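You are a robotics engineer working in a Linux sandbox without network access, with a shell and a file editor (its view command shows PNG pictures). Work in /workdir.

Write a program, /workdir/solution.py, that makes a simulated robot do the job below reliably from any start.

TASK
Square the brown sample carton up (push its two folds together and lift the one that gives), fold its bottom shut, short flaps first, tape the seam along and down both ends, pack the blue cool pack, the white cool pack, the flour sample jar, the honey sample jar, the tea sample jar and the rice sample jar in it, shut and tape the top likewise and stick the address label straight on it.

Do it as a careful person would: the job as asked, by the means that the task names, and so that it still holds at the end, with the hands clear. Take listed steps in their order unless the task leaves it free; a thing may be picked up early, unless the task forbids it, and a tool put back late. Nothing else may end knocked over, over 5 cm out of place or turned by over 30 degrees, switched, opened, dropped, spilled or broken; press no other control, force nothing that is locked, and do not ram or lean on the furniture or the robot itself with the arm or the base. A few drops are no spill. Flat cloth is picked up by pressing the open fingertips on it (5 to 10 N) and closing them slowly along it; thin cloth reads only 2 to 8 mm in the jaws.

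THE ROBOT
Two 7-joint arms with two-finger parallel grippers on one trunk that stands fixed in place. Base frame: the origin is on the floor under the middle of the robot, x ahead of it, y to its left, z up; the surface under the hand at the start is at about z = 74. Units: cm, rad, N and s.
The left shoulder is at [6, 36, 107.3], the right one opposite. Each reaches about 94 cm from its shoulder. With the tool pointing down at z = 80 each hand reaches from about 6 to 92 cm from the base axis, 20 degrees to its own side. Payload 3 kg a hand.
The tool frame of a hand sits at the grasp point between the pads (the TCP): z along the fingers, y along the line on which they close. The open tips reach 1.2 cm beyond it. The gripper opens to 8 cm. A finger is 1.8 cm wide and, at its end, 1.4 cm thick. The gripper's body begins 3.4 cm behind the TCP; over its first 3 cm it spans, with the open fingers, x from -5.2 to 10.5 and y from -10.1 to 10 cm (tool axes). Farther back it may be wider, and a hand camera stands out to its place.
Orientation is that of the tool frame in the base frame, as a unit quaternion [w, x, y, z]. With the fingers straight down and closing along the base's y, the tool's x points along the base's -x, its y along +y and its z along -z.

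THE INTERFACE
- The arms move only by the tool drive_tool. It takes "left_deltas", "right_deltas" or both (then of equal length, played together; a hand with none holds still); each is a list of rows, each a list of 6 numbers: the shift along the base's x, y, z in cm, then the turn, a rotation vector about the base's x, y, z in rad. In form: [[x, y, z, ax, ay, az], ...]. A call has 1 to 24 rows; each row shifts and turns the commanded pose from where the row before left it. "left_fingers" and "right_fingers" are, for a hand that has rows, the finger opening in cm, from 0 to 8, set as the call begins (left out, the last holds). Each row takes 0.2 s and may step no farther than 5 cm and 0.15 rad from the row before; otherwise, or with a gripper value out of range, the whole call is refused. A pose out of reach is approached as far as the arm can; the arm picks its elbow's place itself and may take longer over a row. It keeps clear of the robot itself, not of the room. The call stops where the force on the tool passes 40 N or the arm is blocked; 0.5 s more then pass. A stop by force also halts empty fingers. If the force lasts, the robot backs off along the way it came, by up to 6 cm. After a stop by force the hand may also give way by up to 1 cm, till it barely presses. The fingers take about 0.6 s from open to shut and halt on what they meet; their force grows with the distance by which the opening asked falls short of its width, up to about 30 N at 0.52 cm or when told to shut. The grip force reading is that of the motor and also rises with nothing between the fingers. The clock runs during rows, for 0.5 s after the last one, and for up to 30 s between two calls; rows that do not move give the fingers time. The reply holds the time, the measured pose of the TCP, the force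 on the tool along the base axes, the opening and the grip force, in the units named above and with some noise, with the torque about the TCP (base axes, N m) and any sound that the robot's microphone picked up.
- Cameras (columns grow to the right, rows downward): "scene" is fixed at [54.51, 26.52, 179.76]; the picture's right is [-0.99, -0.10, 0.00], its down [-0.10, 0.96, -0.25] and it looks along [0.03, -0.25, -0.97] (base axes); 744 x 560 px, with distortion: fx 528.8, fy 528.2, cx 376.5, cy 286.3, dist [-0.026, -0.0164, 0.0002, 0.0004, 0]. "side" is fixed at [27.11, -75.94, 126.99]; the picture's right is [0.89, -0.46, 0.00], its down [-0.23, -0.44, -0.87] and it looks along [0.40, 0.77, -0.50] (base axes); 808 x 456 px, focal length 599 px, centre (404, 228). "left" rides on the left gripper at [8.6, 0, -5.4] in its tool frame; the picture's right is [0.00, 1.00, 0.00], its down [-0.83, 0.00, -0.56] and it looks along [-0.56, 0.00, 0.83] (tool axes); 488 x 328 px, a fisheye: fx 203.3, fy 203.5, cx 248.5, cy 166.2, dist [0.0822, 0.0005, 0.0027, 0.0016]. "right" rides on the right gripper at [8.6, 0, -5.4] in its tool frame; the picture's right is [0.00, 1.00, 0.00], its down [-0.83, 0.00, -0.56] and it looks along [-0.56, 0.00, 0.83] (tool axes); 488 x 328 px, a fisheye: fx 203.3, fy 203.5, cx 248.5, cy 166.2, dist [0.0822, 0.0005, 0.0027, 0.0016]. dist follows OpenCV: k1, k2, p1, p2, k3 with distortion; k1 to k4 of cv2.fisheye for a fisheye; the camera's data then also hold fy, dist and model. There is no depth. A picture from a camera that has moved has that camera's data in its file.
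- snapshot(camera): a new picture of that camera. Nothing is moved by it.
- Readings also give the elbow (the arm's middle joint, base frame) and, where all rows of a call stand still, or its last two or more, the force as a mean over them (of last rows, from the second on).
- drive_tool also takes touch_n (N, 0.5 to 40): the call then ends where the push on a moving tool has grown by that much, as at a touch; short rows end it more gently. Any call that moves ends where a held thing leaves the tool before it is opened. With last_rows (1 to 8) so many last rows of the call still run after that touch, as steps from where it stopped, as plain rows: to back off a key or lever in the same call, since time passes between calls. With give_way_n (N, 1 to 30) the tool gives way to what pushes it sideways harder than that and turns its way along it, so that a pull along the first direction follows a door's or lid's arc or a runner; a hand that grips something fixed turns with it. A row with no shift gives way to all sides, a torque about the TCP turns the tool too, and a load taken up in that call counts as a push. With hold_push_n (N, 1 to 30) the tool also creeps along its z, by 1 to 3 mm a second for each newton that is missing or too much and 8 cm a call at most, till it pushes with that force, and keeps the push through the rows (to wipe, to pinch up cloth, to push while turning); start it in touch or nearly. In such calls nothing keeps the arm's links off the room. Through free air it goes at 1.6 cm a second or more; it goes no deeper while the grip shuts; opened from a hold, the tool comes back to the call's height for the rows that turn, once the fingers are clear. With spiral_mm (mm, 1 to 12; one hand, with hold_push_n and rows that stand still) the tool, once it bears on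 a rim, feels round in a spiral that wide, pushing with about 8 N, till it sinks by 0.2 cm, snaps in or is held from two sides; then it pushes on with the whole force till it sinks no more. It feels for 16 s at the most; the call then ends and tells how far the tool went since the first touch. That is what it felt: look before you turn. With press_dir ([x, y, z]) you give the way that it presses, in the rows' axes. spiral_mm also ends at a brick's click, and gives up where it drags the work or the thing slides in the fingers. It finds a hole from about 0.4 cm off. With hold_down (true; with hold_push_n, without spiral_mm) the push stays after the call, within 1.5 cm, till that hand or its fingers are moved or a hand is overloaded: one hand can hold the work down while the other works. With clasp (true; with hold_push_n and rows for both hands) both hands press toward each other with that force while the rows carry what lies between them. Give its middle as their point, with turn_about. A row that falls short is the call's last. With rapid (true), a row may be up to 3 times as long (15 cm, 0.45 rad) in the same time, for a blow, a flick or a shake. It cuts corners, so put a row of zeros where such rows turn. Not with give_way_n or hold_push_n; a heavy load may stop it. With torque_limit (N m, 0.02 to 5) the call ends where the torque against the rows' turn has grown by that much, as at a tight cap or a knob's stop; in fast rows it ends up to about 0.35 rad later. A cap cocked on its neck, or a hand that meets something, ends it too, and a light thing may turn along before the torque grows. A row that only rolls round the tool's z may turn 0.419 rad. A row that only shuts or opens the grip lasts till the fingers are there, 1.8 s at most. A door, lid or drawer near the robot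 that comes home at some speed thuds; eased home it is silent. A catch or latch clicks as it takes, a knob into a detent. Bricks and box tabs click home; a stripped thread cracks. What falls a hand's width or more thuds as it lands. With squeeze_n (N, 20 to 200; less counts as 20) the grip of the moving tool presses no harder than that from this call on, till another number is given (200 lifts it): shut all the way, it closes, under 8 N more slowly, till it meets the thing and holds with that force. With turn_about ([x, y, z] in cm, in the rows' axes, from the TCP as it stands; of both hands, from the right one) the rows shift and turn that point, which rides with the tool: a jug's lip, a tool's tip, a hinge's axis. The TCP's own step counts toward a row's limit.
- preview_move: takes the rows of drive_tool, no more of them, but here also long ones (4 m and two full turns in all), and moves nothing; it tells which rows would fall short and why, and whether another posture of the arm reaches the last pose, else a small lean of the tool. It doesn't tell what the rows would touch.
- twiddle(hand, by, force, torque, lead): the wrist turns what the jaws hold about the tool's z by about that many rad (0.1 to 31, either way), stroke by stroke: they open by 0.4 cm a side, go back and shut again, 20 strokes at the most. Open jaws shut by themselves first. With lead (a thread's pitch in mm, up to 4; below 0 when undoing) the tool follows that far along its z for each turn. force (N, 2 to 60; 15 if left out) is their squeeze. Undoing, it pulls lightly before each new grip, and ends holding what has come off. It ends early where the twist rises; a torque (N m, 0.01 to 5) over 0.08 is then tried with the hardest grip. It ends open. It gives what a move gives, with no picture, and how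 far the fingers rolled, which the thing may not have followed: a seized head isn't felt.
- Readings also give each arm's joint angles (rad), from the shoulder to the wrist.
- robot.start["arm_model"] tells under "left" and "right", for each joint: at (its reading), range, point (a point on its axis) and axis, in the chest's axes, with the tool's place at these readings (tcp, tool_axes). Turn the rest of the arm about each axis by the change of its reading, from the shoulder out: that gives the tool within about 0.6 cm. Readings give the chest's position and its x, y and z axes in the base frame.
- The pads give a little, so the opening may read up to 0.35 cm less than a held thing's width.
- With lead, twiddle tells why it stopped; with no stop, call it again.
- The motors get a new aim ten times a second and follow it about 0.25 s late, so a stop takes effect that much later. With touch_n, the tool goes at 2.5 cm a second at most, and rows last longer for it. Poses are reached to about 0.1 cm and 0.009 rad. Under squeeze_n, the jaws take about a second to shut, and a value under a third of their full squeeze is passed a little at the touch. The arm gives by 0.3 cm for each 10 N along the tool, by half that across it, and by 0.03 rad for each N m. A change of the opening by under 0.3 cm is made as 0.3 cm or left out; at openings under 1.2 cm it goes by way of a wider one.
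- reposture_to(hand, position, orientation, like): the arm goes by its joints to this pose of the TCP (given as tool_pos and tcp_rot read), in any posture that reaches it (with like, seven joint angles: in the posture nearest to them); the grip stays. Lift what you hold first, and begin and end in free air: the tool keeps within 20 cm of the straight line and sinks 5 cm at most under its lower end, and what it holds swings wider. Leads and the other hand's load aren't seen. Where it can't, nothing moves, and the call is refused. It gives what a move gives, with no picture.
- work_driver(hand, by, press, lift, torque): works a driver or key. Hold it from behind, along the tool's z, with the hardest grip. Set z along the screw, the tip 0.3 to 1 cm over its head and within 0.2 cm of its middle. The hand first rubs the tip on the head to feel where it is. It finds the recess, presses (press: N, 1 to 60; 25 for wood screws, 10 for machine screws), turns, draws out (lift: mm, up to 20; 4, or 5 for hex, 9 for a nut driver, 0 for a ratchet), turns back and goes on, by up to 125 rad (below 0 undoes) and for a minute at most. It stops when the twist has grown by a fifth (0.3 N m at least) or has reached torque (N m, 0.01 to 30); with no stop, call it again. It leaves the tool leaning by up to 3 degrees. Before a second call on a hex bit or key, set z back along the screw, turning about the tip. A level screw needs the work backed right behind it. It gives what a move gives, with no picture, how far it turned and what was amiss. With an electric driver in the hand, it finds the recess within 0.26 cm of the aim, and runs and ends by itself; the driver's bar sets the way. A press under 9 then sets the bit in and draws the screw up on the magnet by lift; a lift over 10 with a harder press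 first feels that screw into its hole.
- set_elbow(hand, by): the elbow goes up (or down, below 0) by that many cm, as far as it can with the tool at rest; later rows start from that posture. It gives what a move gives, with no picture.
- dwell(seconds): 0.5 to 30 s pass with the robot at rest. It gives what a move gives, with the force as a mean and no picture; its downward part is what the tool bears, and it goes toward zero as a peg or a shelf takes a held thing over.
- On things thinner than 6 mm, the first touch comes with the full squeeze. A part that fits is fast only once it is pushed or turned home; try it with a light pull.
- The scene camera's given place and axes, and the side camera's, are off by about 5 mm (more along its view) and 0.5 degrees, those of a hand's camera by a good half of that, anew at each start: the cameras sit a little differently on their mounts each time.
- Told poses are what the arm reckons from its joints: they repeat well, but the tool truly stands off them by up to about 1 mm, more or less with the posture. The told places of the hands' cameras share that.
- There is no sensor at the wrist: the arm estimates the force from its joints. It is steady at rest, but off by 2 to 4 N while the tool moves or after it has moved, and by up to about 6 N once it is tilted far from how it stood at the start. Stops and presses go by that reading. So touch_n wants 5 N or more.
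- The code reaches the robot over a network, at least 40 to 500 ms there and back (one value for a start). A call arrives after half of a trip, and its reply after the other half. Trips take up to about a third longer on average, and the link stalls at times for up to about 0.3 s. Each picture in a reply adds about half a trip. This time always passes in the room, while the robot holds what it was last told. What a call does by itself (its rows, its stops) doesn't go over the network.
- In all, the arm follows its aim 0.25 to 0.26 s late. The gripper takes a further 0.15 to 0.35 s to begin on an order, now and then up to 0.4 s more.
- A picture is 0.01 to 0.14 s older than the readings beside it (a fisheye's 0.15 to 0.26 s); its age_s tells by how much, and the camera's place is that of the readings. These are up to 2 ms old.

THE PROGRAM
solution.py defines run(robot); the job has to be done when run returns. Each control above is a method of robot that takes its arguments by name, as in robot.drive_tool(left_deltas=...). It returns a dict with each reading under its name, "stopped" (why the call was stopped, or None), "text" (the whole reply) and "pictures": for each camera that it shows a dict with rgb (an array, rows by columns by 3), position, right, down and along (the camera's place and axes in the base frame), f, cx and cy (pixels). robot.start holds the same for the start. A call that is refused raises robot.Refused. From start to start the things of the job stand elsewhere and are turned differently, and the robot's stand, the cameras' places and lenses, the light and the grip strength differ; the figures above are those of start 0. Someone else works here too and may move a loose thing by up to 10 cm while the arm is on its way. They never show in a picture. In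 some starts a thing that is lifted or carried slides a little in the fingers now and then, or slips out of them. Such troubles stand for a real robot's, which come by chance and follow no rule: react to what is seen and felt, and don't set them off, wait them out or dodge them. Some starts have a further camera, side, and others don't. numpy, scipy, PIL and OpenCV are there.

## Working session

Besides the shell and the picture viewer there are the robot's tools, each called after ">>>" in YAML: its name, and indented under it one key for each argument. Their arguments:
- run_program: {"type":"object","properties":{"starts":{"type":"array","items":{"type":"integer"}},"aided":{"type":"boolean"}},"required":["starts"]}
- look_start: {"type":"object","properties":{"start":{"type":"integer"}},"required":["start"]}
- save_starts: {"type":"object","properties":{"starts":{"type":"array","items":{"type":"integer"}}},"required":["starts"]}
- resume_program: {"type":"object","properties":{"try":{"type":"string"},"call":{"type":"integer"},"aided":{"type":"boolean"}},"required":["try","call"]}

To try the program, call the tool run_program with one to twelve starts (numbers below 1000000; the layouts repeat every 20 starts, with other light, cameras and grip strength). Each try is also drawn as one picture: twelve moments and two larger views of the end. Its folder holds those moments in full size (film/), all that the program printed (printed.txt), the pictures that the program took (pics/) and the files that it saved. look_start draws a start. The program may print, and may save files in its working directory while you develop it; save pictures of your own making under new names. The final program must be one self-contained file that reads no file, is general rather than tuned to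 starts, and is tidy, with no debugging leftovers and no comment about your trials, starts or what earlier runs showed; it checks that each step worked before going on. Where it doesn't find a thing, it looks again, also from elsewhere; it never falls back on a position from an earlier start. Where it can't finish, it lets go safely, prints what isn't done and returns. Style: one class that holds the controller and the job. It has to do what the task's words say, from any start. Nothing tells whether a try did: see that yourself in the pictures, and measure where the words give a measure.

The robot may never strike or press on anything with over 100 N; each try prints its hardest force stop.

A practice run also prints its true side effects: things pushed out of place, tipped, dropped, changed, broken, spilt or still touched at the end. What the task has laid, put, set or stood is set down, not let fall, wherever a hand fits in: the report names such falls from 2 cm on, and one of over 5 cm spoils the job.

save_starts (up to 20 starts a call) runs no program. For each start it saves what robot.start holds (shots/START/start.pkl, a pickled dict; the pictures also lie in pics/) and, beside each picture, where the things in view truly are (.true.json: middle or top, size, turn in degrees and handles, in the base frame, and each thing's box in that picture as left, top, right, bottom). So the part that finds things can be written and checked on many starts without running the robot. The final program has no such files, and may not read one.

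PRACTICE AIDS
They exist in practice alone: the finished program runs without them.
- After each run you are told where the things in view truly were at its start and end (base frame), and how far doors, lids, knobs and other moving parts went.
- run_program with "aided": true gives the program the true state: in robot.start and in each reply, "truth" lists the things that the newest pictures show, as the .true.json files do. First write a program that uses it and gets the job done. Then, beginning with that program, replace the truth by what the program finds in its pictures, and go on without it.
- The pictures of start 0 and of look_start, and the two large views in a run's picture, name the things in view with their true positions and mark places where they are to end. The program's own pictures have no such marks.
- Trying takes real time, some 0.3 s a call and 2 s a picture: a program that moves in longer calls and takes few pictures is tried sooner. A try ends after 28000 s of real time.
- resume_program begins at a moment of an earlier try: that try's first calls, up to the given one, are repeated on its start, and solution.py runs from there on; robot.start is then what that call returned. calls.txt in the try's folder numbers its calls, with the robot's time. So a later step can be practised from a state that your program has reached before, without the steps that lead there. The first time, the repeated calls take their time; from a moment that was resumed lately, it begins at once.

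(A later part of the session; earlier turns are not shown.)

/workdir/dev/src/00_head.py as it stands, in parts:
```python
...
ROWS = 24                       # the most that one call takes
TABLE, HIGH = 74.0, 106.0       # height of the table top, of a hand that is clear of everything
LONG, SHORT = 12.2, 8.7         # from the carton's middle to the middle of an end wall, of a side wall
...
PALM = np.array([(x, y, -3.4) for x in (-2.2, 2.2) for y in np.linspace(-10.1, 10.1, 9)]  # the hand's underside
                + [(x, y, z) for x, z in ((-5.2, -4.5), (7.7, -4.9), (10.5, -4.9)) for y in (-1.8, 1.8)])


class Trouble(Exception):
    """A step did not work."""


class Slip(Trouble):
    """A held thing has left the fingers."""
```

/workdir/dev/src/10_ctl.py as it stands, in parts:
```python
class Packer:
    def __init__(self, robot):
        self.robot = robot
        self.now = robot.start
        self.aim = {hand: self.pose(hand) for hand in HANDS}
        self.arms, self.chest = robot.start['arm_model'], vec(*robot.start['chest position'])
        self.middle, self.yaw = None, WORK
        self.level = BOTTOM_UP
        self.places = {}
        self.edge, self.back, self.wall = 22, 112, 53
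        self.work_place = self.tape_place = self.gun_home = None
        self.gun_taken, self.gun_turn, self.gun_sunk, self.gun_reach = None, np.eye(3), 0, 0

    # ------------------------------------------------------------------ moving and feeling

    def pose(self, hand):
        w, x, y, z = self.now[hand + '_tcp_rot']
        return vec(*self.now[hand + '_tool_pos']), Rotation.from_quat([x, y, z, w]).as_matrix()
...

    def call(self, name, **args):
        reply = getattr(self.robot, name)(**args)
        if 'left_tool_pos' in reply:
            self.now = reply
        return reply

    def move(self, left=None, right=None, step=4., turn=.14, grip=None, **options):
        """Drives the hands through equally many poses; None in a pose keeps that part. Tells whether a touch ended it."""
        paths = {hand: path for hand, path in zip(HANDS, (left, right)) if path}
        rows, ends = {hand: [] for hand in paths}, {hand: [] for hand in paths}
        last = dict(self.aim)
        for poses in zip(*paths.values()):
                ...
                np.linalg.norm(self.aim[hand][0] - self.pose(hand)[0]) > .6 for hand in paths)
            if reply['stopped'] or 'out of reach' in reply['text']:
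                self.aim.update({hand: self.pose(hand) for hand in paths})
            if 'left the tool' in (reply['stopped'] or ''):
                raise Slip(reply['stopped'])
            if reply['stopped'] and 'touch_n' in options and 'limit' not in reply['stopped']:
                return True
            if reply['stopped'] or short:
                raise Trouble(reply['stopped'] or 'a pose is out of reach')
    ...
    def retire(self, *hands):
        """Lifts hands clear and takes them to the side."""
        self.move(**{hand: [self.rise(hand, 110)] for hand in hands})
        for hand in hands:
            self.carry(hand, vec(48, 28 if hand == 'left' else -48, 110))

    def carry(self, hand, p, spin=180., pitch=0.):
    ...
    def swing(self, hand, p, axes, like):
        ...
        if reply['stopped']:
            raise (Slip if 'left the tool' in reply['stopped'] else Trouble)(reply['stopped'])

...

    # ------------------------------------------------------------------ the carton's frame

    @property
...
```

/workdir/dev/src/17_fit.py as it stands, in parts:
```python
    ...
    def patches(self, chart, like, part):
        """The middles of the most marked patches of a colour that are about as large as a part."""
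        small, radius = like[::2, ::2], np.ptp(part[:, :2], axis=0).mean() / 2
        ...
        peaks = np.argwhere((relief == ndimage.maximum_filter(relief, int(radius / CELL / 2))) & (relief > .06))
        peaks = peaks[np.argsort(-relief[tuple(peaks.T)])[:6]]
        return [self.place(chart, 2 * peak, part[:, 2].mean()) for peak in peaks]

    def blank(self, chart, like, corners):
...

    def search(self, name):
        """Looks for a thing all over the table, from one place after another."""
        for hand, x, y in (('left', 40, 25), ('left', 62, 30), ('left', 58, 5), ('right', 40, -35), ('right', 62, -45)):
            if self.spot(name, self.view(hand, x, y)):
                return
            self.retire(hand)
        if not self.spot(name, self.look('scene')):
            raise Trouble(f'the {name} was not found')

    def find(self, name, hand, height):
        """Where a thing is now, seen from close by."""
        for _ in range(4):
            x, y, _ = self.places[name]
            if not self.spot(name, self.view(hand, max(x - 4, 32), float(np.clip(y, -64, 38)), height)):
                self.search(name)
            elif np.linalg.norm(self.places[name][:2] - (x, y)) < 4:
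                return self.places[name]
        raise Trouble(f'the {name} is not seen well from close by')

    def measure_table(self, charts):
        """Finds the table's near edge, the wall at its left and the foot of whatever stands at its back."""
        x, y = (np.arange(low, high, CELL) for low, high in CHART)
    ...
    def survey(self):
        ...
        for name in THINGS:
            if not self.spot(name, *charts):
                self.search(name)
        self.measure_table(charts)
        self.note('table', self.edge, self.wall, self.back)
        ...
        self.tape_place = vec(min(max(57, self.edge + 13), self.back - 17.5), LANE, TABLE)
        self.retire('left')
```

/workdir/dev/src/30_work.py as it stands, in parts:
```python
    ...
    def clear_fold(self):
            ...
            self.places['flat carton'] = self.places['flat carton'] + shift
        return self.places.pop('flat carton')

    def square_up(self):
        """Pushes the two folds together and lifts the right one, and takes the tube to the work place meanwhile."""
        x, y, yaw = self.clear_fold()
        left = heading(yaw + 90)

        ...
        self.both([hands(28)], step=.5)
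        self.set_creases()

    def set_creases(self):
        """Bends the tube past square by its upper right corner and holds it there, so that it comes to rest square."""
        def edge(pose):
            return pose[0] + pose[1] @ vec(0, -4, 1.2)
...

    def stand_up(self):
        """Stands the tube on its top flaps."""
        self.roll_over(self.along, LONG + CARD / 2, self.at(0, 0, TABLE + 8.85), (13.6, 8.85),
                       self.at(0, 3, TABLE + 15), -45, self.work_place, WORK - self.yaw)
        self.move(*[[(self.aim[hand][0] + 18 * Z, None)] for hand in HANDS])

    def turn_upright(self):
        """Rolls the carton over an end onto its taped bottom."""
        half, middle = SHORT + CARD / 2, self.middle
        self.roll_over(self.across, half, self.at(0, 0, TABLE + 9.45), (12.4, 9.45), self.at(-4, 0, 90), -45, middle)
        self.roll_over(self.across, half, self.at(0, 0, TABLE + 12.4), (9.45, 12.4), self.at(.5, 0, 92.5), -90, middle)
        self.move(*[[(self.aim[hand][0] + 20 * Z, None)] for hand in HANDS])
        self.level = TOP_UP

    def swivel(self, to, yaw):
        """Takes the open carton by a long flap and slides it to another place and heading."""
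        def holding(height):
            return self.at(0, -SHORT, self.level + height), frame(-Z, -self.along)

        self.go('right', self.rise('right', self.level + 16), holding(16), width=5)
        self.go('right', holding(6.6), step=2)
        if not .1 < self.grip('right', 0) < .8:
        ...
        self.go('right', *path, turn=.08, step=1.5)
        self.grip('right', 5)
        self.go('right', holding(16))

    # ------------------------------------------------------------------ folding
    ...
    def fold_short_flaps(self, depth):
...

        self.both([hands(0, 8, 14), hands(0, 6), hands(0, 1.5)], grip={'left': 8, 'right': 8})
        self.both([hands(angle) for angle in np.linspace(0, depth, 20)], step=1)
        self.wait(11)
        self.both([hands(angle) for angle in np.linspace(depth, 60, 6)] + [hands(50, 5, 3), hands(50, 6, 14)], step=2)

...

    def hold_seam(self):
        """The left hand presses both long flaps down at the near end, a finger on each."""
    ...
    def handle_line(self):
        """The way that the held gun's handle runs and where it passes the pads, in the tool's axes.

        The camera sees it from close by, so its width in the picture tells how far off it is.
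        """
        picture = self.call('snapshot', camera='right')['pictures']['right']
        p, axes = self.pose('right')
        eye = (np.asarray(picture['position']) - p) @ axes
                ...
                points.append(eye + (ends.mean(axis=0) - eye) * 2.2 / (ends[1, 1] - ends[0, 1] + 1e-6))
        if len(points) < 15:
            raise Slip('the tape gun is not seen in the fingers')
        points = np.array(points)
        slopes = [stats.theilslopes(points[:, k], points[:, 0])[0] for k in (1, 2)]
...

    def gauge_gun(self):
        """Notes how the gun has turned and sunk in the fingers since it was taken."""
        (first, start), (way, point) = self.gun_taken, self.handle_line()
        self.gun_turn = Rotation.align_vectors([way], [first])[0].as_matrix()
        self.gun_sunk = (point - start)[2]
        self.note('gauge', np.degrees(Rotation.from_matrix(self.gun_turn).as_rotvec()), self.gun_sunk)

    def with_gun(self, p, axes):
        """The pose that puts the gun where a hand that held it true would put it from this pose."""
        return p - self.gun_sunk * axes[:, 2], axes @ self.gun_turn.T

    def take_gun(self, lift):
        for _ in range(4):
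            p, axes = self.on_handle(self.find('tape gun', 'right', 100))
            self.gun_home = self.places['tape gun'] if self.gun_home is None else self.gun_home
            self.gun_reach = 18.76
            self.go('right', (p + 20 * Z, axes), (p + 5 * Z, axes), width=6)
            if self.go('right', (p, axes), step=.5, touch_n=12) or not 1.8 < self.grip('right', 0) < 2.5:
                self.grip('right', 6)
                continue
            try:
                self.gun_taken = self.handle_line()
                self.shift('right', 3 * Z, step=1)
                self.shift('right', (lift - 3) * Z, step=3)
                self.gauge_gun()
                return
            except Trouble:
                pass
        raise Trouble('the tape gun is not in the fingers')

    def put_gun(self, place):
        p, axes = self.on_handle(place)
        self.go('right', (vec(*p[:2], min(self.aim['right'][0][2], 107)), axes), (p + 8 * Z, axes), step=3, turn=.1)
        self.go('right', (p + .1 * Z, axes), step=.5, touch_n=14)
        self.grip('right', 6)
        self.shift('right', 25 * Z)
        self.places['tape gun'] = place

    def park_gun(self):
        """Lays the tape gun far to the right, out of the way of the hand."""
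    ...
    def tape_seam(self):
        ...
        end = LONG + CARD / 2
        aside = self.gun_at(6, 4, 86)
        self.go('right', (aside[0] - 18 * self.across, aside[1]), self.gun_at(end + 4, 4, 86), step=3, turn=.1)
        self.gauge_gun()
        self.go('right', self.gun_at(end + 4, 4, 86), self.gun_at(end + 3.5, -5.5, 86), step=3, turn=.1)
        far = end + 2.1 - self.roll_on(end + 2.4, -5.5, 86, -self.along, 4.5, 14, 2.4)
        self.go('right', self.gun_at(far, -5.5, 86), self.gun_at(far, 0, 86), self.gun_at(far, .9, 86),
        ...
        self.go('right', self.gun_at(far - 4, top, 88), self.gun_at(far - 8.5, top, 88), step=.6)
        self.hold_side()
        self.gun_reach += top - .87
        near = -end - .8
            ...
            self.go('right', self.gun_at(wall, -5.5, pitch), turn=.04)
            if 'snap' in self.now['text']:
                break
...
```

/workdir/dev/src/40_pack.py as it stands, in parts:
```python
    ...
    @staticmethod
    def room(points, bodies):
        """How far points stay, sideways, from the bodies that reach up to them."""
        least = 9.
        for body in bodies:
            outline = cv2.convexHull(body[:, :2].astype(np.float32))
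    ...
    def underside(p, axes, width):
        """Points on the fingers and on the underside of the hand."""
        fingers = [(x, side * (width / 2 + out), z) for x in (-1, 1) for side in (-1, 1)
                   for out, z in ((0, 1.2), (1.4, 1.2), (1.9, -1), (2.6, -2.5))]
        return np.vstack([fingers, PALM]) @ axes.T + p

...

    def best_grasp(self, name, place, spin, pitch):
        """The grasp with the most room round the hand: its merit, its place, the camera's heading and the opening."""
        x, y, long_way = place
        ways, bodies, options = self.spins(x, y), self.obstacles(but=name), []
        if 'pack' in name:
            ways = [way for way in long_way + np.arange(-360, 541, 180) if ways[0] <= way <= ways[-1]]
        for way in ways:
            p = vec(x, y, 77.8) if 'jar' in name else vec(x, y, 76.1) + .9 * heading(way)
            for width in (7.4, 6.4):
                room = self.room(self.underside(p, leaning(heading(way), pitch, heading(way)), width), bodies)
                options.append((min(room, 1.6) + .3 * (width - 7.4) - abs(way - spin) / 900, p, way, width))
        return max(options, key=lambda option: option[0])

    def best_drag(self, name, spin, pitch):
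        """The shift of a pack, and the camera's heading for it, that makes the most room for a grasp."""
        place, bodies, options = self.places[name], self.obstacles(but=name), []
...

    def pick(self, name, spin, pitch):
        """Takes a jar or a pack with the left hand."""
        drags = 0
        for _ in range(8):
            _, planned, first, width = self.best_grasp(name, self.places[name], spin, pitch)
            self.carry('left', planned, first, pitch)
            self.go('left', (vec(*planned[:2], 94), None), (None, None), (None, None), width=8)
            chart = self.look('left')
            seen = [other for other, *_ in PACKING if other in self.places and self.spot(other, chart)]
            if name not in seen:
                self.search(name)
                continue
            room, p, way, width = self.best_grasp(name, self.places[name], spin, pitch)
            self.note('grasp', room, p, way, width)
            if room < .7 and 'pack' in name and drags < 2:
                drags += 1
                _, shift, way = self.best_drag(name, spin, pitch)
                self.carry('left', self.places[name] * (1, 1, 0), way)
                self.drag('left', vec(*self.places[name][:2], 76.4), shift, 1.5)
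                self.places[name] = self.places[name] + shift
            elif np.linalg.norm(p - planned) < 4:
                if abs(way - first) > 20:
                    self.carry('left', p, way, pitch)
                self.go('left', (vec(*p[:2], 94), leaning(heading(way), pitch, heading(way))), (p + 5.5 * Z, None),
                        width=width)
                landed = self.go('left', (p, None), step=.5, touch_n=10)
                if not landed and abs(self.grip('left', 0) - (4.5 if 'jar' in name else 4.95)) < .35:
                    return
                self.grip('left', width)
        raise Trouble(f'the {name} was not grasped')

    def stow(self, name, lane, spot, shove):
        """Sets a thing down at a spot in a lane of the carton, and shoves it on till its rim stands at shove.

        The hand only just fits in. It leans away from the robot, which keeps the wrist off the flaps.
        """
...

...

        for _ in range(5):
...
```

```bash
cd /workdir/dev; cp -r src src_ctx8a; python3 - <<'E'
from sub import *
# ---------------- head
sub('00_head.py',"+ [(x, y, z) for x, z in ((-5.2, -4.5), (7.7, -4.9), (10.5, -4.9)) for y in (-1.8, 1.8)])",
"+ [(x, y, z) for x, z in ((-5.2, -4.5), (7.7, -4.9), (10.5, -4.9)) for y in (-1.8, 1.8)])\nWRIST = drum(6.5, -15, -27)[::3]")
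sub('00_head.py','''

class Slip(Trouble):
    """A held thing has left the fingers."""
''','')
sub('00_head.py',"TABLE, HIGH = 74.0, 106.0       # height of the table top, of a hand that is clear of everything",
"TABLE, LOW, HIGH = 74, 87, 106  # height of the table top, of a hand clear of the loose things, of the carton too")
# ---------------- control
fun('10_ctl.py','__init__','''
    def __init__(self, robot):
        self.robot = robot
        self.now = robot.start
        self.aim = {hand: self.pose(hand) for hand in HANDS}
        self.arms, self.chest = robot.start['arm_model'], vec(*robot.start['chest position'])
        self.heard = ''
        self.edge, self.back, self.wall = 22, 112, 53
        self.work_place = self.tape_place = self.gun_home = self.gun_park = None
        self.places = {}  # x, y and heading of the things on the table
        self.fallen = {}  # things that have slipped, with the tilt at which they lie
        self.held = {}    # for a hand, its load and the pose in which it took that
        self.middle, self.yaw, self.level = None, WORK, BOTTOM_UP
        self.shape = None  # the carton's half length, half width and height while it is a plain block
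        self.gun_taken, self.gun_turn, self.gun_sunk, self.gun_reach = None, np.eye(3), 0, 0
''')
fun('10_ctl.py','call','''
    def call(self, name, **args):
        try:
            reply = getattr(self.robot, name)(**args)
        except self.robot.Refused as refusal:
            raise Trouble(refusal) from None
        if 'left_tool_pos' in reply:
            self.now = reply
        self.heard += ''.join(line for line in reply['text'].splitlines() if line.startswith('heard'))
        return reply
''')
sub('10_ctl.py','''            if reply['stopped'] or 'out of reach' in reply['text']:
                self.aim.update({hand: self.pose(hand) for hand in paths})
            if 'left the tool' in (reply['stopped'] or ''):
                raise Slip(reply['stopped'])
            if reply['stopped'] and 'touch_n' in options and 'limit' not in reply['stopped']:
                return True
''','''            if reply['stopped'] or 'out of reach' in reply['text']:
                self.aim.update({hand: self.pose(hand) for hand in (HANDS if reply['stopped'] else paths)})
            if 'as much as was asked' in (reply['stopped'] or ''):
                return True
''')
sub('10_ctl.py',"raise (Slip if 'left the tool' in reply['stopped'] else Trouble)(reply['stopped'])","raise Trouble(reply['stopped'])")
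fun('10_ctl.py','carry','''
    def carry(self, hand, p, spin=180., pitch=0., height=HIGH):
        """Takes a hand over the table to a place, with the camera toward a heading and the elbow up.

        In a plain move the elbow would drift sideways as the wrist turns, and there is a wall beside it.
        """
        if self.aim[hand][0][2] < height - .5:
            self.go(hand, self.rise(hand, height))
        side = 1 if hand == 'left' else -1
        inward = np.arctan2(36 - side * p[1], p[0] - 6)
        self.swing(hand, vec(p[0], p[1], max(p[2], height)), leaning(heading(spin), pitch, heading(spin)),
                   [inward, .2, 0, 2, 0, 1, inward + side * np.radians(spin - 180)])
''')
sub('10_ctl.py','''    # ------------------------------------------------------------------ the carton's frame
''','''    def set_down(self, hand, p, axes):
        """Lowers a hand's load toward a pose till it stands, and lets go of it."""
        self.go(hand, (vec(*p[:2], min(self.aim[hand][0][2], HIGH)), axes), (p + 3 * Z, axes), step=3, turn=.1,
                **({'touch_n': 14} if self.aim[hand][0][2] > LOW else {}))
        self.go(hand, (p, axes), step=.5, touch_n=14)
        self.grip(hand, min(self.width(hand) + 3, 8))
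        del self.held[hand]
        self.shift(hand, 20 * Z)

    def let_go(self):
        """Takes the hands off the work, after they have put back what they carry."""
        self.wait(2)
        for hand, (name, p, axes) in list(self.held.items()):
            if self.width(hand) < 1 and name != 'label':
                self.places[name] = vec(*self.pose(hand)[0][:2], self.places[name][2])
                self.fallen[name] = 0
                del self.held[hand]
        for hand in HANDS:
            if hand not in self.held:
                self.grip(hand, max(self.width(hand), 2.5))
            self.shift(hand, -3 * self.aim[hand][1][:, 2], step=1.5)
            self.go(hand, self.rise(hand, HIGH))
        for hand, (name, p, axes) in list(self.held.items()):
            self.set_down(hand, p, axes)
        self.retire(*HANDS)

    # ------------------------------------------------------------------ the carton's frame
''')
# ---------------- seeing
fun('17_fit.py','sight','''
    def sight(self, chart, name, near=False):
        """How well a thing shows in a chart, and its x, y and heading; with near, only where it last was."""
        _, headings, *parts = THINGS[name]
        parts = [(self.likeness(chart, colour), corners) for colour, corners in parts]
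        like, corners = parts[0]
        for other in {'label', 'tape gun'} & set(self.places) - {name}:
            self.blank(chart, like, placed(BODIES[other], self.places[other]))
        if self.middle is not None:
            self.blank(chart, like, self.carton_body(.5))
        if near:
            return self.fit(chart, parts, [self.places[name]])
        return self.fit(chart, parts, [vec(*(p - placed(corners.mean(axis=0), (0, 0, yaw)))[:2], yaw)
                                       for p in self.patches(chart, like, corners) for yaw in headings])

    def sight_fallen(self, chart, name):
        """How well a jar that may lie any way up shows in a chart, its x, y and heading, and its tilt."""
        lid, whole = (self.likeness(chart, colour) for colour in (THINGS[name][2][0], 'any'))
        whole = np.maximum(whole, lid)
        for body in self.obstacles(name, margin=.5)[1:]:
            self.blank(chart, lid, body)
            self.blank(chart, whole, body)
        found = [(0, None, 0)]
        for guess in self.patches(chart, whole, BODIES[name]):
            cell = np.round(self.cells(chart, guess)).astype(int)
            windows = [cv2.getRectSubPix(like, (91, 91), cell[::-1].tolist()) for like in (lid, whole)]
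            for tilt, yaw in [(0, 0), (180, 0)] + [(90, yaw) for yaw in range(0, 360, 12)]:
                masks = self.draw_jar(chart, guess, rot(Z, yaw) @ rot(Y, tilt))
                around = cv2.dilate(masks[1], np.ones((9, 9)))
                error = sum(weight * cv2.matchTemplate(window, mask, cv2.TM_SQDIFF, mask=around)
                            for window, mask, weight in zip(windows, masks, (1.5, 1))) / masks[1].sum()
                least, _, (column, row), _ = cv2.minMaxLoc(error)
                found.append((1 - least, vec(*self.place(chart, cell + (row, column) - 10, guess[2])[:2], yaw), tilt))
        return max(found, key=lambda option: option[0])

    def draw_jar(self, chart, middle, turn):
        """The cells round its middle in which a chart would show a jar's lid, and those of the whole jar."""
        masks = np.zeros((2, 71, 71), np.float32)
        parts = [(drum(2.3, .85, 2.05) @ turn.T + middle, 1), (drum(2.15, -2.05, .85) @ turn.T + middle, 0)]
        for corners, lid in parts[::-1 if (chart['eye'] - middle) @ turn[:, 2] > 0 else 1]:
            cells = self.cells(chart, corners) - np.round(self.cells(chart, middle)) + 35
            for mask, value in zip(masks, (lid, 1)):
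                cv2.fillConvexPoly(mask, cv2.convexHull(np.round(cells[:, ::-1]).astype(np.int32)), value)
        return masks
''')
sub('17_fit.py','''        peaks = peaks[np.argsort(-relief[tuple(peaks.T)])[:6]]
        return [self.place(chart, 2 * peak, part[:, 2].mean()) for peak in peaks]
''','''        places = [self.place(chart, 2 * peak, part[:, 2].mean()) for peak in peaks[np.argsort(-relief[tuple(peaks.T)])]]
        return [p for p in places if self.edge + 1 < p[0] < 95 and p[1] < self.wall][:6]
''')
sub('17_fit.py','''"""The middles of the most marked patches of a colour that are about as large as a part."""''','''"""The middles of the most marked patches of a colour on the table that are about as large as a part."""''')
fun('17_fit.py','look','''
    def picture(self, camera):
        return self.call('snapshot', camera=camera)['pictures'][camera]

    def look(self, camera):
        return self.chart(self.picture(camera))
''')
fun('17_fit.py','view','''
    def view(self, hand, x, y, z=112., spin=180):
        """The picture from a hand that is taken there."""
        self.carry(hand, vec(x, y, z), spin)
        self.go(hand, (vec(x, y, z), None), (None, None), (None, None), width=8)
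        return self.picture(hand)
''')
fun('17_fit.py','spot','''
    def spot(self, name, *charts, near=False):
        """Notes where a thing is, if one of the charts shows it. Tells whether one does."""
        if name in self.fallen and 'jar' in name:
            least, (score, place, tilt) = .42, self.sight_fallen(charts[0], name)
            self.fallen[name] = tilt if score > least else self.fallen[name]
        else:
            least = THINGS[name][0]
            score, place = max((self.sight(chart, name, near) for chart in charts), key=lambda pair: pair[0])
        self.note('spot', name, round(score, 2), place)
        if score > least:
            self.places[name] = place
        return score > least
''')
fun('17_fit.py','search','''
    def search(self, name):
        """Looks for a thing all over the table, from one place after another. Tells whether it was found."""
        for hand, x, y in (('left', 58, 5), ('left', 40, 25), ('left', 62, 30), ('right', 40, -15), ('right', 66, -15),
                           ('right', 40, -50), ('right', 62, -50)):
            self.retire(*(other for other in HANDS if other != hand))
            if self.spot(name, self.chart(self.view(hand, x, y))):
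                return True
        return False
''')
fun('17_fit.py','find','''
    def find(self, name, hand, height):
        """Where a thing is now, seen from close by."""
        for _ in range(4):
            x, y, _ = self.places[name]
            if self.spot(name, self.chart(self.view(hand, max(x - 4, 32), float(np.clip(y, -68, 38)), height))):
                if np.linalg.norm(self.places[name][:2] - (x, y)) < 4:
                    return self.places[name]
            elif not self.search(name):
                break
        raise Trouble(f'the {name} was not found')
''')
sub('17_fit.py','''            if not self.spot(name, *charts):
                self.search(name)
''','''            if not self.spot(name, *charts) and not self.search(name):
                raise Trouble(f'the {name} was not found')
''')
sub('17_fit.py','''        self.retire('left')
''','''        self.gun_home = self.places['tape gun']
        self.gun_park = vec(float(np.clip(self.gun_home[0], self.edge + 18, 68)), PARK + 2.83, 0)
        self.retire(*HANDS)

    def check_carton(self):
        """Looks at the carton from before and behind, which cancels the camera's errors, and notes where it stands.

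        Gives the two pictures.
        """
        body = block(*self.shape[:2], TABLE, self.shape[2])
        self.retire('left')
        for _ in range(3):
            x, y, z = self.at(0, 0, min(self.shape[2] + 26, 122))
            pictures = [self.view('right', x + ahead, y, z, spin) for ahead, spin in ((-9, 180), (9, 360))]
            guesses = [vec(x + i, y + j, self.yaw + turn) for i in range(-12, 13, 4) for j in range(-12, 13, 4)
                       for turn in (-20, 0, 20)]
            fits = [self.fit(chart, [(self.likeness(chart, 'brown'), body)], guesses) for chart in map(self.chart, pictures)]
            score, off = np.mean([fit[0] for fit in fits]), np.mean([fit[1] for fit in fits], axis=0) - (x, y, self.yaw)
            self.note('carton', round(score, 2), off, [fit[1] - (x, y, self.yaw) for fit in fits])
            self.retire('right')
            return pictures
''')
E
grep -n "heard" ../runs/054_start5/log.txt | head -2; grep -n "heard" src/80_dev.py
```

```text
70:        print(out.replace(', ', ',').replace('heard: ', '~'))
```

```bash
cd /workdir/dev; python3 - <<'E'
from sub import *
sub('00_head.py','''    """A step did not work."""
''','''    """A step did not work."""


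class Stuck(Exception):
    """A step did not work however often it was begun."""
''')
fun('10_ctl.py','set_down','''
    def set_down(self, hand, p, axes):
        """Lowers a hand's load toward a pose till it stands, and lets go of it."""
        z = self.aim[hand][0][2]
        self.go(hand, *[(vec(*p[:2], min(z, most)), axes) for most in (HIGH, p[2] + 8)], step=3, turn=.1)
        self.go(hand, (p, axes), step=.5, touch_n=14)
        self.grip(hand, min(self.width(hand) + 3, 8))
        del self.held[hand]
        self.shift(hand, 20 * Z)
''')
sub('10_ctl.py','''        self.move(**{hand: [self.rise(hand, 110)] for hand in hands})
        for hand in hands:
            self.carry(hand, vec(48, 28 if hand == 'left' else -48, 110))
''','''        rests = {hand: vec(48, 28 if hand == 'left' else -48, 110) for hand in hands}
        hands = [hand for hand in hands if np.linalg.norm(self.aim[hand][0] - rests[hand]) > 1]
        if any(self.aim[hand][0][2] < 109 for hand in hands):
            self.move(**{hand: [self.rise(hand, 110)] for hand in hands})
        for hand in hands:
            self.carry(hand, rests[hand])
''')
# ---------------- work
sub('30_work.py',"        return self.places.pop('flat carton')","        return self.places['flat carton']")
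sub('30_work.py',"        x, y, yaw = self.clear_fold()\n","        self.middle = self.shape = None\n        x, y, yaw = self.clear_fold()\n")
sub('30_work.py',"        self.set_creases()\n","""        self.set_creases()
        self.shape = LONG + .2, 13.6, TABLE + 17.7
        self.check_carton()
        del self.places['flat carton']
""")
fun('30_work.py','stand_up','''
    def stand_up(self):
        """Stands the tube on its top flaps."""
        self.both([[(self.at(end * 18, 0, HIGH), None) for end in (1, -1)]])
        self.roll_over(self.along, LONG + CARD / 2, self.at(0, 0, TABLE + 8.85), (13.6, 8.85),
                       self.at(0, 3, TABLE + 15), -45, self.work_place, WORK - self.yaw)
        self.move(*[[(self.aim[hand][0] + 18 * Z, None)] for hand in HANDS])
        self.shape = LONG + .2, SHORT + .2, self.level + FLAP - .2
''')
sub('30_work.py',"        self.both([[(self.at(end * 18, 0, HIGH), None) for end in (1, -1)]])\n","")
fun('30_work.py','turn_upright','''
    def turn_upright(self):
        """Rolls the carton over an end onto its taped bottom."""
        half = SHORT + CARD / 2
        if self.shape[0] > LONG:
            self.roll_over(self.across, half, self.at(0, 0, TABLE + 9.45), (12.4, 9.45), self.at(-4, 0, 90), -45,
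                           self.middle)
            self.shape = 9.45, SHORT + .2, TABLE + 24.8
        self.roll_over(self.across, half, self.at(0, 0, TABLE + 12.4), (9.45, 12.4), self.at(.5, 0, 92.5), -90,
                       self.middle)
        self.move(*[[(self.aim[hand][0] + 20 * Z, None)] for hand in HANDS])
        self.level = TOP_UP
        self.shape = LONG + .2, SHORT + .2, self.level + FLAP - .2
''')
sub('30_work.py','''        self.go('right', self.rise('right', self.level + 16), holding(16), width=5)
''','''        if np.linalg.norm(to - self.middle) < 2 and abs(yaw - self.yaw) < 3:
            return
        self.go('right', self.rise('right', self.level + 16), holding(16), width=5)
''')
sub('30_work.py','''        self.grip('right', 5)
        self.go('right', holding(16))
''','''        self.grip('right', 5)
        self.go('right', holding(16))
''')
sub('30_work.py','''        self.both([hands(0, 8, 14), hands(0, 6), hands(0, 1.5)], grip={'left': 8, 'right': 8})
''','''        self.swivel(self.work_place, WORK)
        self.both([hands(0, 8, 14), hands(0, 6), hands(0, 1.5)], grip={'left': 8, 'right': 8})
        self.shape = None
''')
sub('30_work.py','''        self.wait(11)
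''','''        self.note('short', self.wait(11) or self.force('left'), self.force('right'))
''')
sub('30_work.py','''    def hold_seam(self):''','''    def shut_bottom(self):
        self.fold_short_flaps(150)
        self.retire('left')
        self.swivel(self.tape_place, TAPE)
        self.fold_long_flaps()

    def shut_top(self):
        self.retire('left')
        self.fold_short_flaps(122)
        self.retire('left')
        self.trap_short_flaps()
        self.retire('left')
        self.swivel(self.tape_place, TAPE)
        self.fold_top_flaps()

    def hold_seam(self):''')
sub('30_work.py',"        picture = self.call('snapshot', camera='right')['pictures']['right']\n","        picture = self.picture('right')\n")
sub('30_work.py','''        if len(points) < 15:
            raise Slip('the tape gun is not seen in the fingers')
''','''        if len(points) < 15:
            return None
''')
sub('30_work.py','''in the tool's axes.

        The camera sees''','''in the tool's axes, if it shows.

        The camera sees''')
fun('30_work.py','gauge_gun','''
    def gauge_gun(self):
        """Notes how the gun has turned and sunk in the fingers since it was taken. Tells whether it is fit for use."""
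        line = self.handle_line()
        if line is None:
            return False
        turn, sunk = Rotation.align_vectors(line[:1], self.gun_taken[:1])[0], (line[1] - self.gun_taken[1])[2]
        self.note('gauge', np.degrees(turn.as_rotvec()), sunk)
        if abs(sunk) > 1.2:
            return False
        self.gun_turn, self.gun_sunk = turn.as_matrix(), sunk
        return np.degrees(turn.magnitude()) < 10.5
''')
fun('30_work.py','take_gun','''
    def take_gun(self):
        """Grips the tape gun where it lies."""
        p, axes = self.on_handle(self.find('tape gun', 'right', 100))
        self.go('right', (p + 20 * Z, axes), (p + 5 * Z, axes), width=6)
        if self.go('right', (p, axes), step=.5, touch_n=12) or not 1.8 < self.grip('right', 0) < 2.5:
            self.grip('right', 6)
            raise Trouble('the tape gun is not in the fingers')
        self.held['right'] = 'tape gun', p + .1 * Z, axes
        self.gun_taken, self.gun_turn, self.gun_sunk, self.gun_reach = self.handle_line(), np.eye(3), 0, 18.76
        if self.gun_taken is None:
            raise Trouble('the tape gun is not seen in the fingers')
''')
fun('30_work.py','put_gun','''
    def lay_gun(self, place):
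        if 'right' not in self.held:
            self.take_gun()
            self.shift('right', 3 * Z, step=1)
        p, axes = self.on_handle(place)
        self.set_down('right', p + .1 * Z, axes)
        self.places['tape gun'] = place
        x, y, turn = self.find('tape gun', 'right', 100) - place
        if np.hypot(x, y) > 2.5 or cos(turn) < cos(15):
            raise Trouble('the tape gun does not lie where it was put')
''')
fun('30_work.py','park_gun','')
sub('30_work.py','''        aside = self.gun_at(6, 4, 86)
        self.go('right', (aside[0] - 18 * self.across, aside[1]), self.gun_at(end + 4, 4, 86), step=3, turn=.1)
        self.gauge_gun()
''','''        self.retire('right')
        self.take_gun()
        self.hold_seam()
        self.shift('right', 3 * Z, step=1)
        p, axes = self.gun_at(6, 4, 86)
        self.go('right', (vec(min(self.aim['right'][0][0], 56), -54, 88), None), (p - 18 * self.across, axes),
                self.gun_at(end + 4, 4, 86), step=3, turn=.1)
        if not self.gauge_gun():
            self.shift('right', -18 * self.across)
            raise Trouble('the tape gun has turned in the fingers')
''')
sub('30_work.py','''        far = end + 2.1 - self.roll_on''','''        self.heard = ''
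        far = end + 2.1 - self.roll_on''')
sub('30_work.py','''        self.hold_side()
        self.gun_reach''','''        if 'rip' not in self.heard:
            self.shift('right', 4 * Z, step=1)
            self.shift('right', -18 * self.across)
            raise Trouble('the tape has not taken hold')
        self.hold_side()
        self.gun_reach''')
sub('30_work.py','''            if 'snap' in self.now['text']:''','''            if 'snap' in self.heard:''')
s=open('src/30_work.py').read()
s+='''
    def tape(self, gun_place):
        """Tapes the shut face, lays the gun down and looks at the strip."""
        self.attempt(self.tape_seam)
        self.attempt(self.lay_gun, gun_place)
        self.shape = LONG + .2, SHORT + .2, self.level
        self.check_carton()
'''
open('src/30_work.py','w').write(s)
# ---------------- packing
fun('40_pack.py','carton_body','''
    def carton_body(self, margin):
        return placed(block(LONG + margin, SHORT + margin, TABLE, 93), vec(*self.middle[:2], self.yaw))
''')
fun('40_pack.py','obstacles','''
    def obstacles(self, but, margin=1.2):
        """The corners of the wall, of all that stands on the table and of the carton with a margin round it."""
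        bodies = [block(120, 5, TABLE, 200) + (self.wall + 4.5) * Y]
        bodies += [placed(BODIES[name], place) for name, place in self.places.items() if name != but]
        return bodies if self.middle is None else bodies + [self.carton_body(margin)]
''')
sub('40_pack.py','''"""Points on the fingers and on the underside of the hand."""''','''"""Points on the fingers, on the underside of the hand and round the wrist."""''')
sub('40_pack.py',"np.vstack([fingers, PALM])","np.vstack([fingers, PALM, WRIST])")
fun('40_pack.py','best_grasp','''
    def best_grasp(self, name, place, spin, pitch):
        """The grasp with the most room round the hand: its merit, its place, the camera's heading and the opening."""
        x, y, long_way = place
        ways, bodies, tilt, options = self.spins(x, y), self.obstacles(but=name), self.fallen.get(name), []
        if 'pack' in name or tilt == 90:
            ways = [way for way in long_way + np.arange(-720, 721, 180) if ways[0] <= way <= ways[-1]]
        for way in ways:
            p = vec(x, y, 76.4 if tilt else 77.8) if 'jar' in name else vec(x, y, 76.1) + .9 * heading(way)
            awkward = .3 * (1 - cos(way - long_way)) if tilt == 90 else abs(way - spin) / 900
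            for width in (7.4, 6.4):
                room = self.room(self.underside(p, leaning(heading(way), pitch, heading(way)), width), bodies)
                options.append((min(room, 1.6) + .3 * (width - 7.4) - awkward, p, way, width))
        return max(options, key=lambda option: option[0])
''')
fun('40_pack.py','pick','''
    def pick(self, name, spin, pitch):
        """Takes a jar or a pack with the left hand."""
        drags, missed = 0, False
        for _ in range(8):
            _, planned, first, width = self.best_grasp(name, self.places[name], spin, pitch)
            self.carry('left', planned, first, pitch)
            self.go('left', (vec(*planned[:2], 95), None), (None, None), (None, None), width=8)
            chart = self.look('left')
            for other, *_ in PACKING:
                if other != name and other in self.places:
                    self.spot(other, chart, near=not missed)
            if not self.spot(name, chart):
                self.fallen.setdefault(name, 0)
                self.find(name, 'left', 108)
                continue
            room, p, way, width = self.best_grasp(name, self.places[name], spin, pitch)
            self.note('grasp', room, p, way, width)
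            if room < .7 and 'pack' in name and drags < 2:
                drags += 1
                _, shift, way = self.best_drag(name, spin, pitch)
                self.carry('left', self.places[name] * (1, 1, 0), way)
                self.drag('left', vec(*self.places[name][:2], 76.4), shift, 1.5)
                self.places[name] = self.places[name] + shift
            elif np.linalg.norm(p - planned) < 4:
                if abs(way - first) > 20:
                    self.carry('left', p, way, pitch)
                axes = leaning(heading(way), pitch, heading(way))
                self.go('left', (vec(*p[:2], 95), axes), (p + 5.5 * Z, None), width=width)
                landed = self.go('left', (p, None), step=.5, touch_n=10)
                if not landed and abs(self.grip('left', 0) - (4.4 if 'jar' in name else 4.95)) < .35:
                    self.held['left'] = name, p, axes
                    self.shift('left', 3 * Z, step=1.5)
                    return
                self.grip('left', width)
                self.fallen.setdefault(name, 0)
                missed = True
        raise Trouble(f'the {name} was not grasped')

    def tip(self, name):
        """Sets the held jar on its rim where there is room, so that it tips on by a right angle as it is let go."""
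        def pose(x, y, way):
            return vec(x, y, 77.1), leaning(-heading(way), 58, heading(way))

        def merit(place):
            p, axes = pose(*place)
            points = np.vstack([self.underside(p, axes, 7.4), placed(drum(4, TABLE, TABLE)[::6], place)])
            return min(self.room(points, bodies), 3) - np.linalg.norm(p - self.aim['left'][0]) / 40

        bodies = self.obstacles(but=name)
        place = max((vec(6, 36, way + turn) + reach * heading(way) for reach in range(42, 57, 2) for way in range(-48, 1, 4)
                     for turn in (90, 120, 150, 180) if 6 + reach * cos(way) > self.edge + 7), key=merit)
        p, axes = pose(*place)
        self.carry('left', p * (1, 1, 0), place[2])
        self.go('left', (p + 18 * Z, axes), (p + 2.5 * Z, axes), step=3)
        self.go('left', (p - .6 * Z, axes), step=.3, touch_n=8)
        self.grip('left', 7.4)
        del self.held['left']
        self.places[name] = place
        self.go('left', (p - 3 * axes[:, 2] + 2 * Z, None), (p + 18 * Z, None), (p + 29 * Z, frame(-Z, heading(place[2]))))
        self.find(name, 'left', 104)

    def retrieve(self, name):
        """Finds a thing that has slipped and slides the carton away from it. Tells whether it lies outside the carton."""
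        def gap():
            return self.room(vec((*self.places[name][:2], TABLE)), [self.carton_body(0)], most=20)

        over_carton = gap() < 5
        try:
            self.find(name, 'left', 108)
        except Trouble:
            if not over_carton:
                raise
            return False
        if gap() < 12:
            self.retire('left')
            self.swivel(self.work_place - 16 * Y, WORK)
            self.retire('right')
        return True
''')
sub('40_pack.py','''    def room(points, bodies):
        """How far points stay, sideways, from the bodies that reach up to them."""
        least = 9.
''','''    def room(points, bodies):
        """How far points stay, sideways, from the bodies that reach up to them."""
        least = 20.
''')
sub('40_pack.py',", [self.carton_body(0)], most=20)",", [self.carton_body(0)])")
s=open('src/40_pack.py').read()
a=s.index("        for _ in range(5):\n            self.pick"); b=s.index("        if shove:")
s=s[:a]+'''        if name in self.fallen and not self.retrieve(name):
            del self.places[name]
            self.retire('right')
            return
        self.pick(name, spin, min(pitch, 0))
        for _ in range(4):
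            if self.fallen.get(name):
                self.tip(name)
                self.pick(name, spin, min(pitch, 0))
        width, beside = self.width('left'), vec(self.work_place[0], LANE + LONG + 14, LOW)
        self.go('left', self.rise('left', LOW), (beside, None))
        self.carry('left', beside, spin, pitch, LOW)
        if self.middle[1] < LANE - 5:
            self.swivel(self.work_place, WORK)
            self.retire('right')
        self.go('left', self.rise('left', 100), inside(0, 100, True))
        self.go('left', inside(0, 85, True), inside(0, 83), inside(spot, low + 2), step=2)
        self.go('left', inside(spot, low), step=.7)
        self.grip('left', width + 1.1)
        del self.places[name], self.held['left']
'''+s[b:]
a=s.index("    def pack(self):")
s=s[:a]+'''    def check_contents(self):
        self.retire('left')
        self.view('right', *self.at(0, -4.6, 112))
'''
open('src/40_pack.py','w').write(s)
# ---------------- label
sub('50_label.py','''        x, y, yaw = self.find('label', 'left', 102)
''','''        self.retire(*HANDS)
        x, y, yaw = self.find('label', 'left', 102)
''')
sub('50_label.py','''        self.shift('left', 2 * Z - way, step=.4)
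        self.shift('left', 15 * Z - 5 * way, step=1)
''','''        self.held['left'] = 'label', p, axes
        self.shift('left', 2 * Z - way, step=.4)
        self.shift('left', 15 * Z - 5 * way, step=1)
        self.picture('left')
''')
sub('50_label.py','''        self.grip('left', 1.5)
''','''        self.grip('left', 1.5)
        del self.held['left']
''')
sub('50_label.py','''        self.go('left', holding(-.1, 14)''','''        self.take_label()
        self.go('left', holding(-.1, 14)''')
sub('50_label.py','''        depth = self.aim['left'][0][2] - dab(0, 0)[0][2]
''','''        depth = self.aim['left'][0][2] - dab(0, 0)[0][2]
        heights = 1, 1, *np.linspace(.3, depth, 7), depth, depth, .3, 1
''')
sub('50_label.py','''            self.go('left', *[dab(along, height) for along in (2.6, 4.8, .4, -1.8, -4)
                              for height in (1, 1, .3, depth, depth, depth, depth, .3, 1)])
''','''            self.go('left', *[dab(along, height) for along in (2.6, 4.8, .4, -1.8, -4) for height in heights])
        self.check_carton()
''')
open('src/60_job.py','w').write('''
    # ------------------------------------------------------------------ the job

    def attempt(self, step, *args):
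        """Does a step. After a mishap the hands let go, the carton is looked at and the step is begun anew."""
        mishaps = []
        for _ in range(4):
            try:
                if mishaps:
                    self.let_go()
                    if self.shape:
                        self.check_carton()
                return step(*args)
            except Trouble as trouble:
                print('Mishap:', trouble)
                mishaps.append(trouble)
        raise Stuck(mishaps[-1])

    def steps(self):
        return [
            ('survey', self.survey),
            ('park', lambda: self.lay_gun(self.gun_park)),
            ('square', self.square_up),
            ('stand', self.stand_up), ('standc', self.check_carton),
            ('bottom', self.shut_bottom),
            ('tape', lambda: self.tape(self.gun_park)),
            ('flip', self.turn_upright),
            ('place', lambda: (self.retire('left'), self.swivel(self.work_place, WORK), self.check_carton())),
            *[(spot[0].split()[0], lambda spot=spot: self.stow(*spot)) for spot in PACKING],
            ('contents', self.check_contents),
            ('top', self.shut_top),
            ('tape2', lambda: self.tape(self.gun_home)),
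            ('label', self.lay_label),
            ('rub', self.rub_label),
        ]
''')
sub('80_dev.py',"                step()\n","                self.attempt(step)\n")
sub('80_dev.py',"except Trouble as e:","except Stuck as e:")
sub('80_dev.py',"self.stops > 5","self.stops > 7")
sub('80_dev.py',"""        except self.robot.Refused: return""","""        except Trouble: return""")
sub('80_dev.py',"        print('   note', *a)\n","""        if a[0] == 'carton':
            t = self.T('inside')
            if t: a = (*a, 'true', vec(*(vec(*t['top']) - self.middle)[:2], (t['yaw'] - self.yaw + 90) % 180 - 90).round(1))
        print('   note', *a)
""")
sub('80_dev.py',"'box': (self.middle, self.yaw, self.level)}","'box': (self.middle, self.yaw, self.level), 'shape': self.shape, 'places': dict(self.places), 'table': (self.edge, self.wall)}")
E
sed -i "s/|MOVED|note (check)/|MOVED|Mishap|note (check)/; s/stage in ('swivel2','lay') or stage=='pack' and/stage in ('top','label') or stage in ('blue','white','flour','honey','tea','rice') and/; s/stage in ('park','putgun2')/stage in ('park','tape2')/; s/        if stage=='flip'/        if stage=='survey' and 'elb2' in l: continue\n        if stage=='flip'/" sm
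./b notruth rows=24 budget=1200; cat > t5.py <<'E'
from vis import *
for i in range(20):
    try: pics,T=shot(i)
    except Exception: continue
    t=T.get('red tape gun')
    if not t: print(i,'-'); continue
    c,w=vec(*t['centre'][:2],0),t['yaw']; home=placed(vec(3.52,1.02,w),[*c[:2],w])
    P.middle=vec(57,-20,74); P.yaw=20; body=placed(block(12.4,8.9,74,84.6),(57,-20,20))
    print(i,home,round(P.room(P.underside(*P.on_handle(home),6),[body]),1),round(P.room(placed(GUN,home),[body]),1))
E
python3 t5.py
```

```text
0 -
1 -
2 -
3 -
4 -
5 -
6 -
7 -
8 -
9 -
10 -
11 -
12 -
13 -
14 -
15 -
16 -
17 -
18 -
19 -
```

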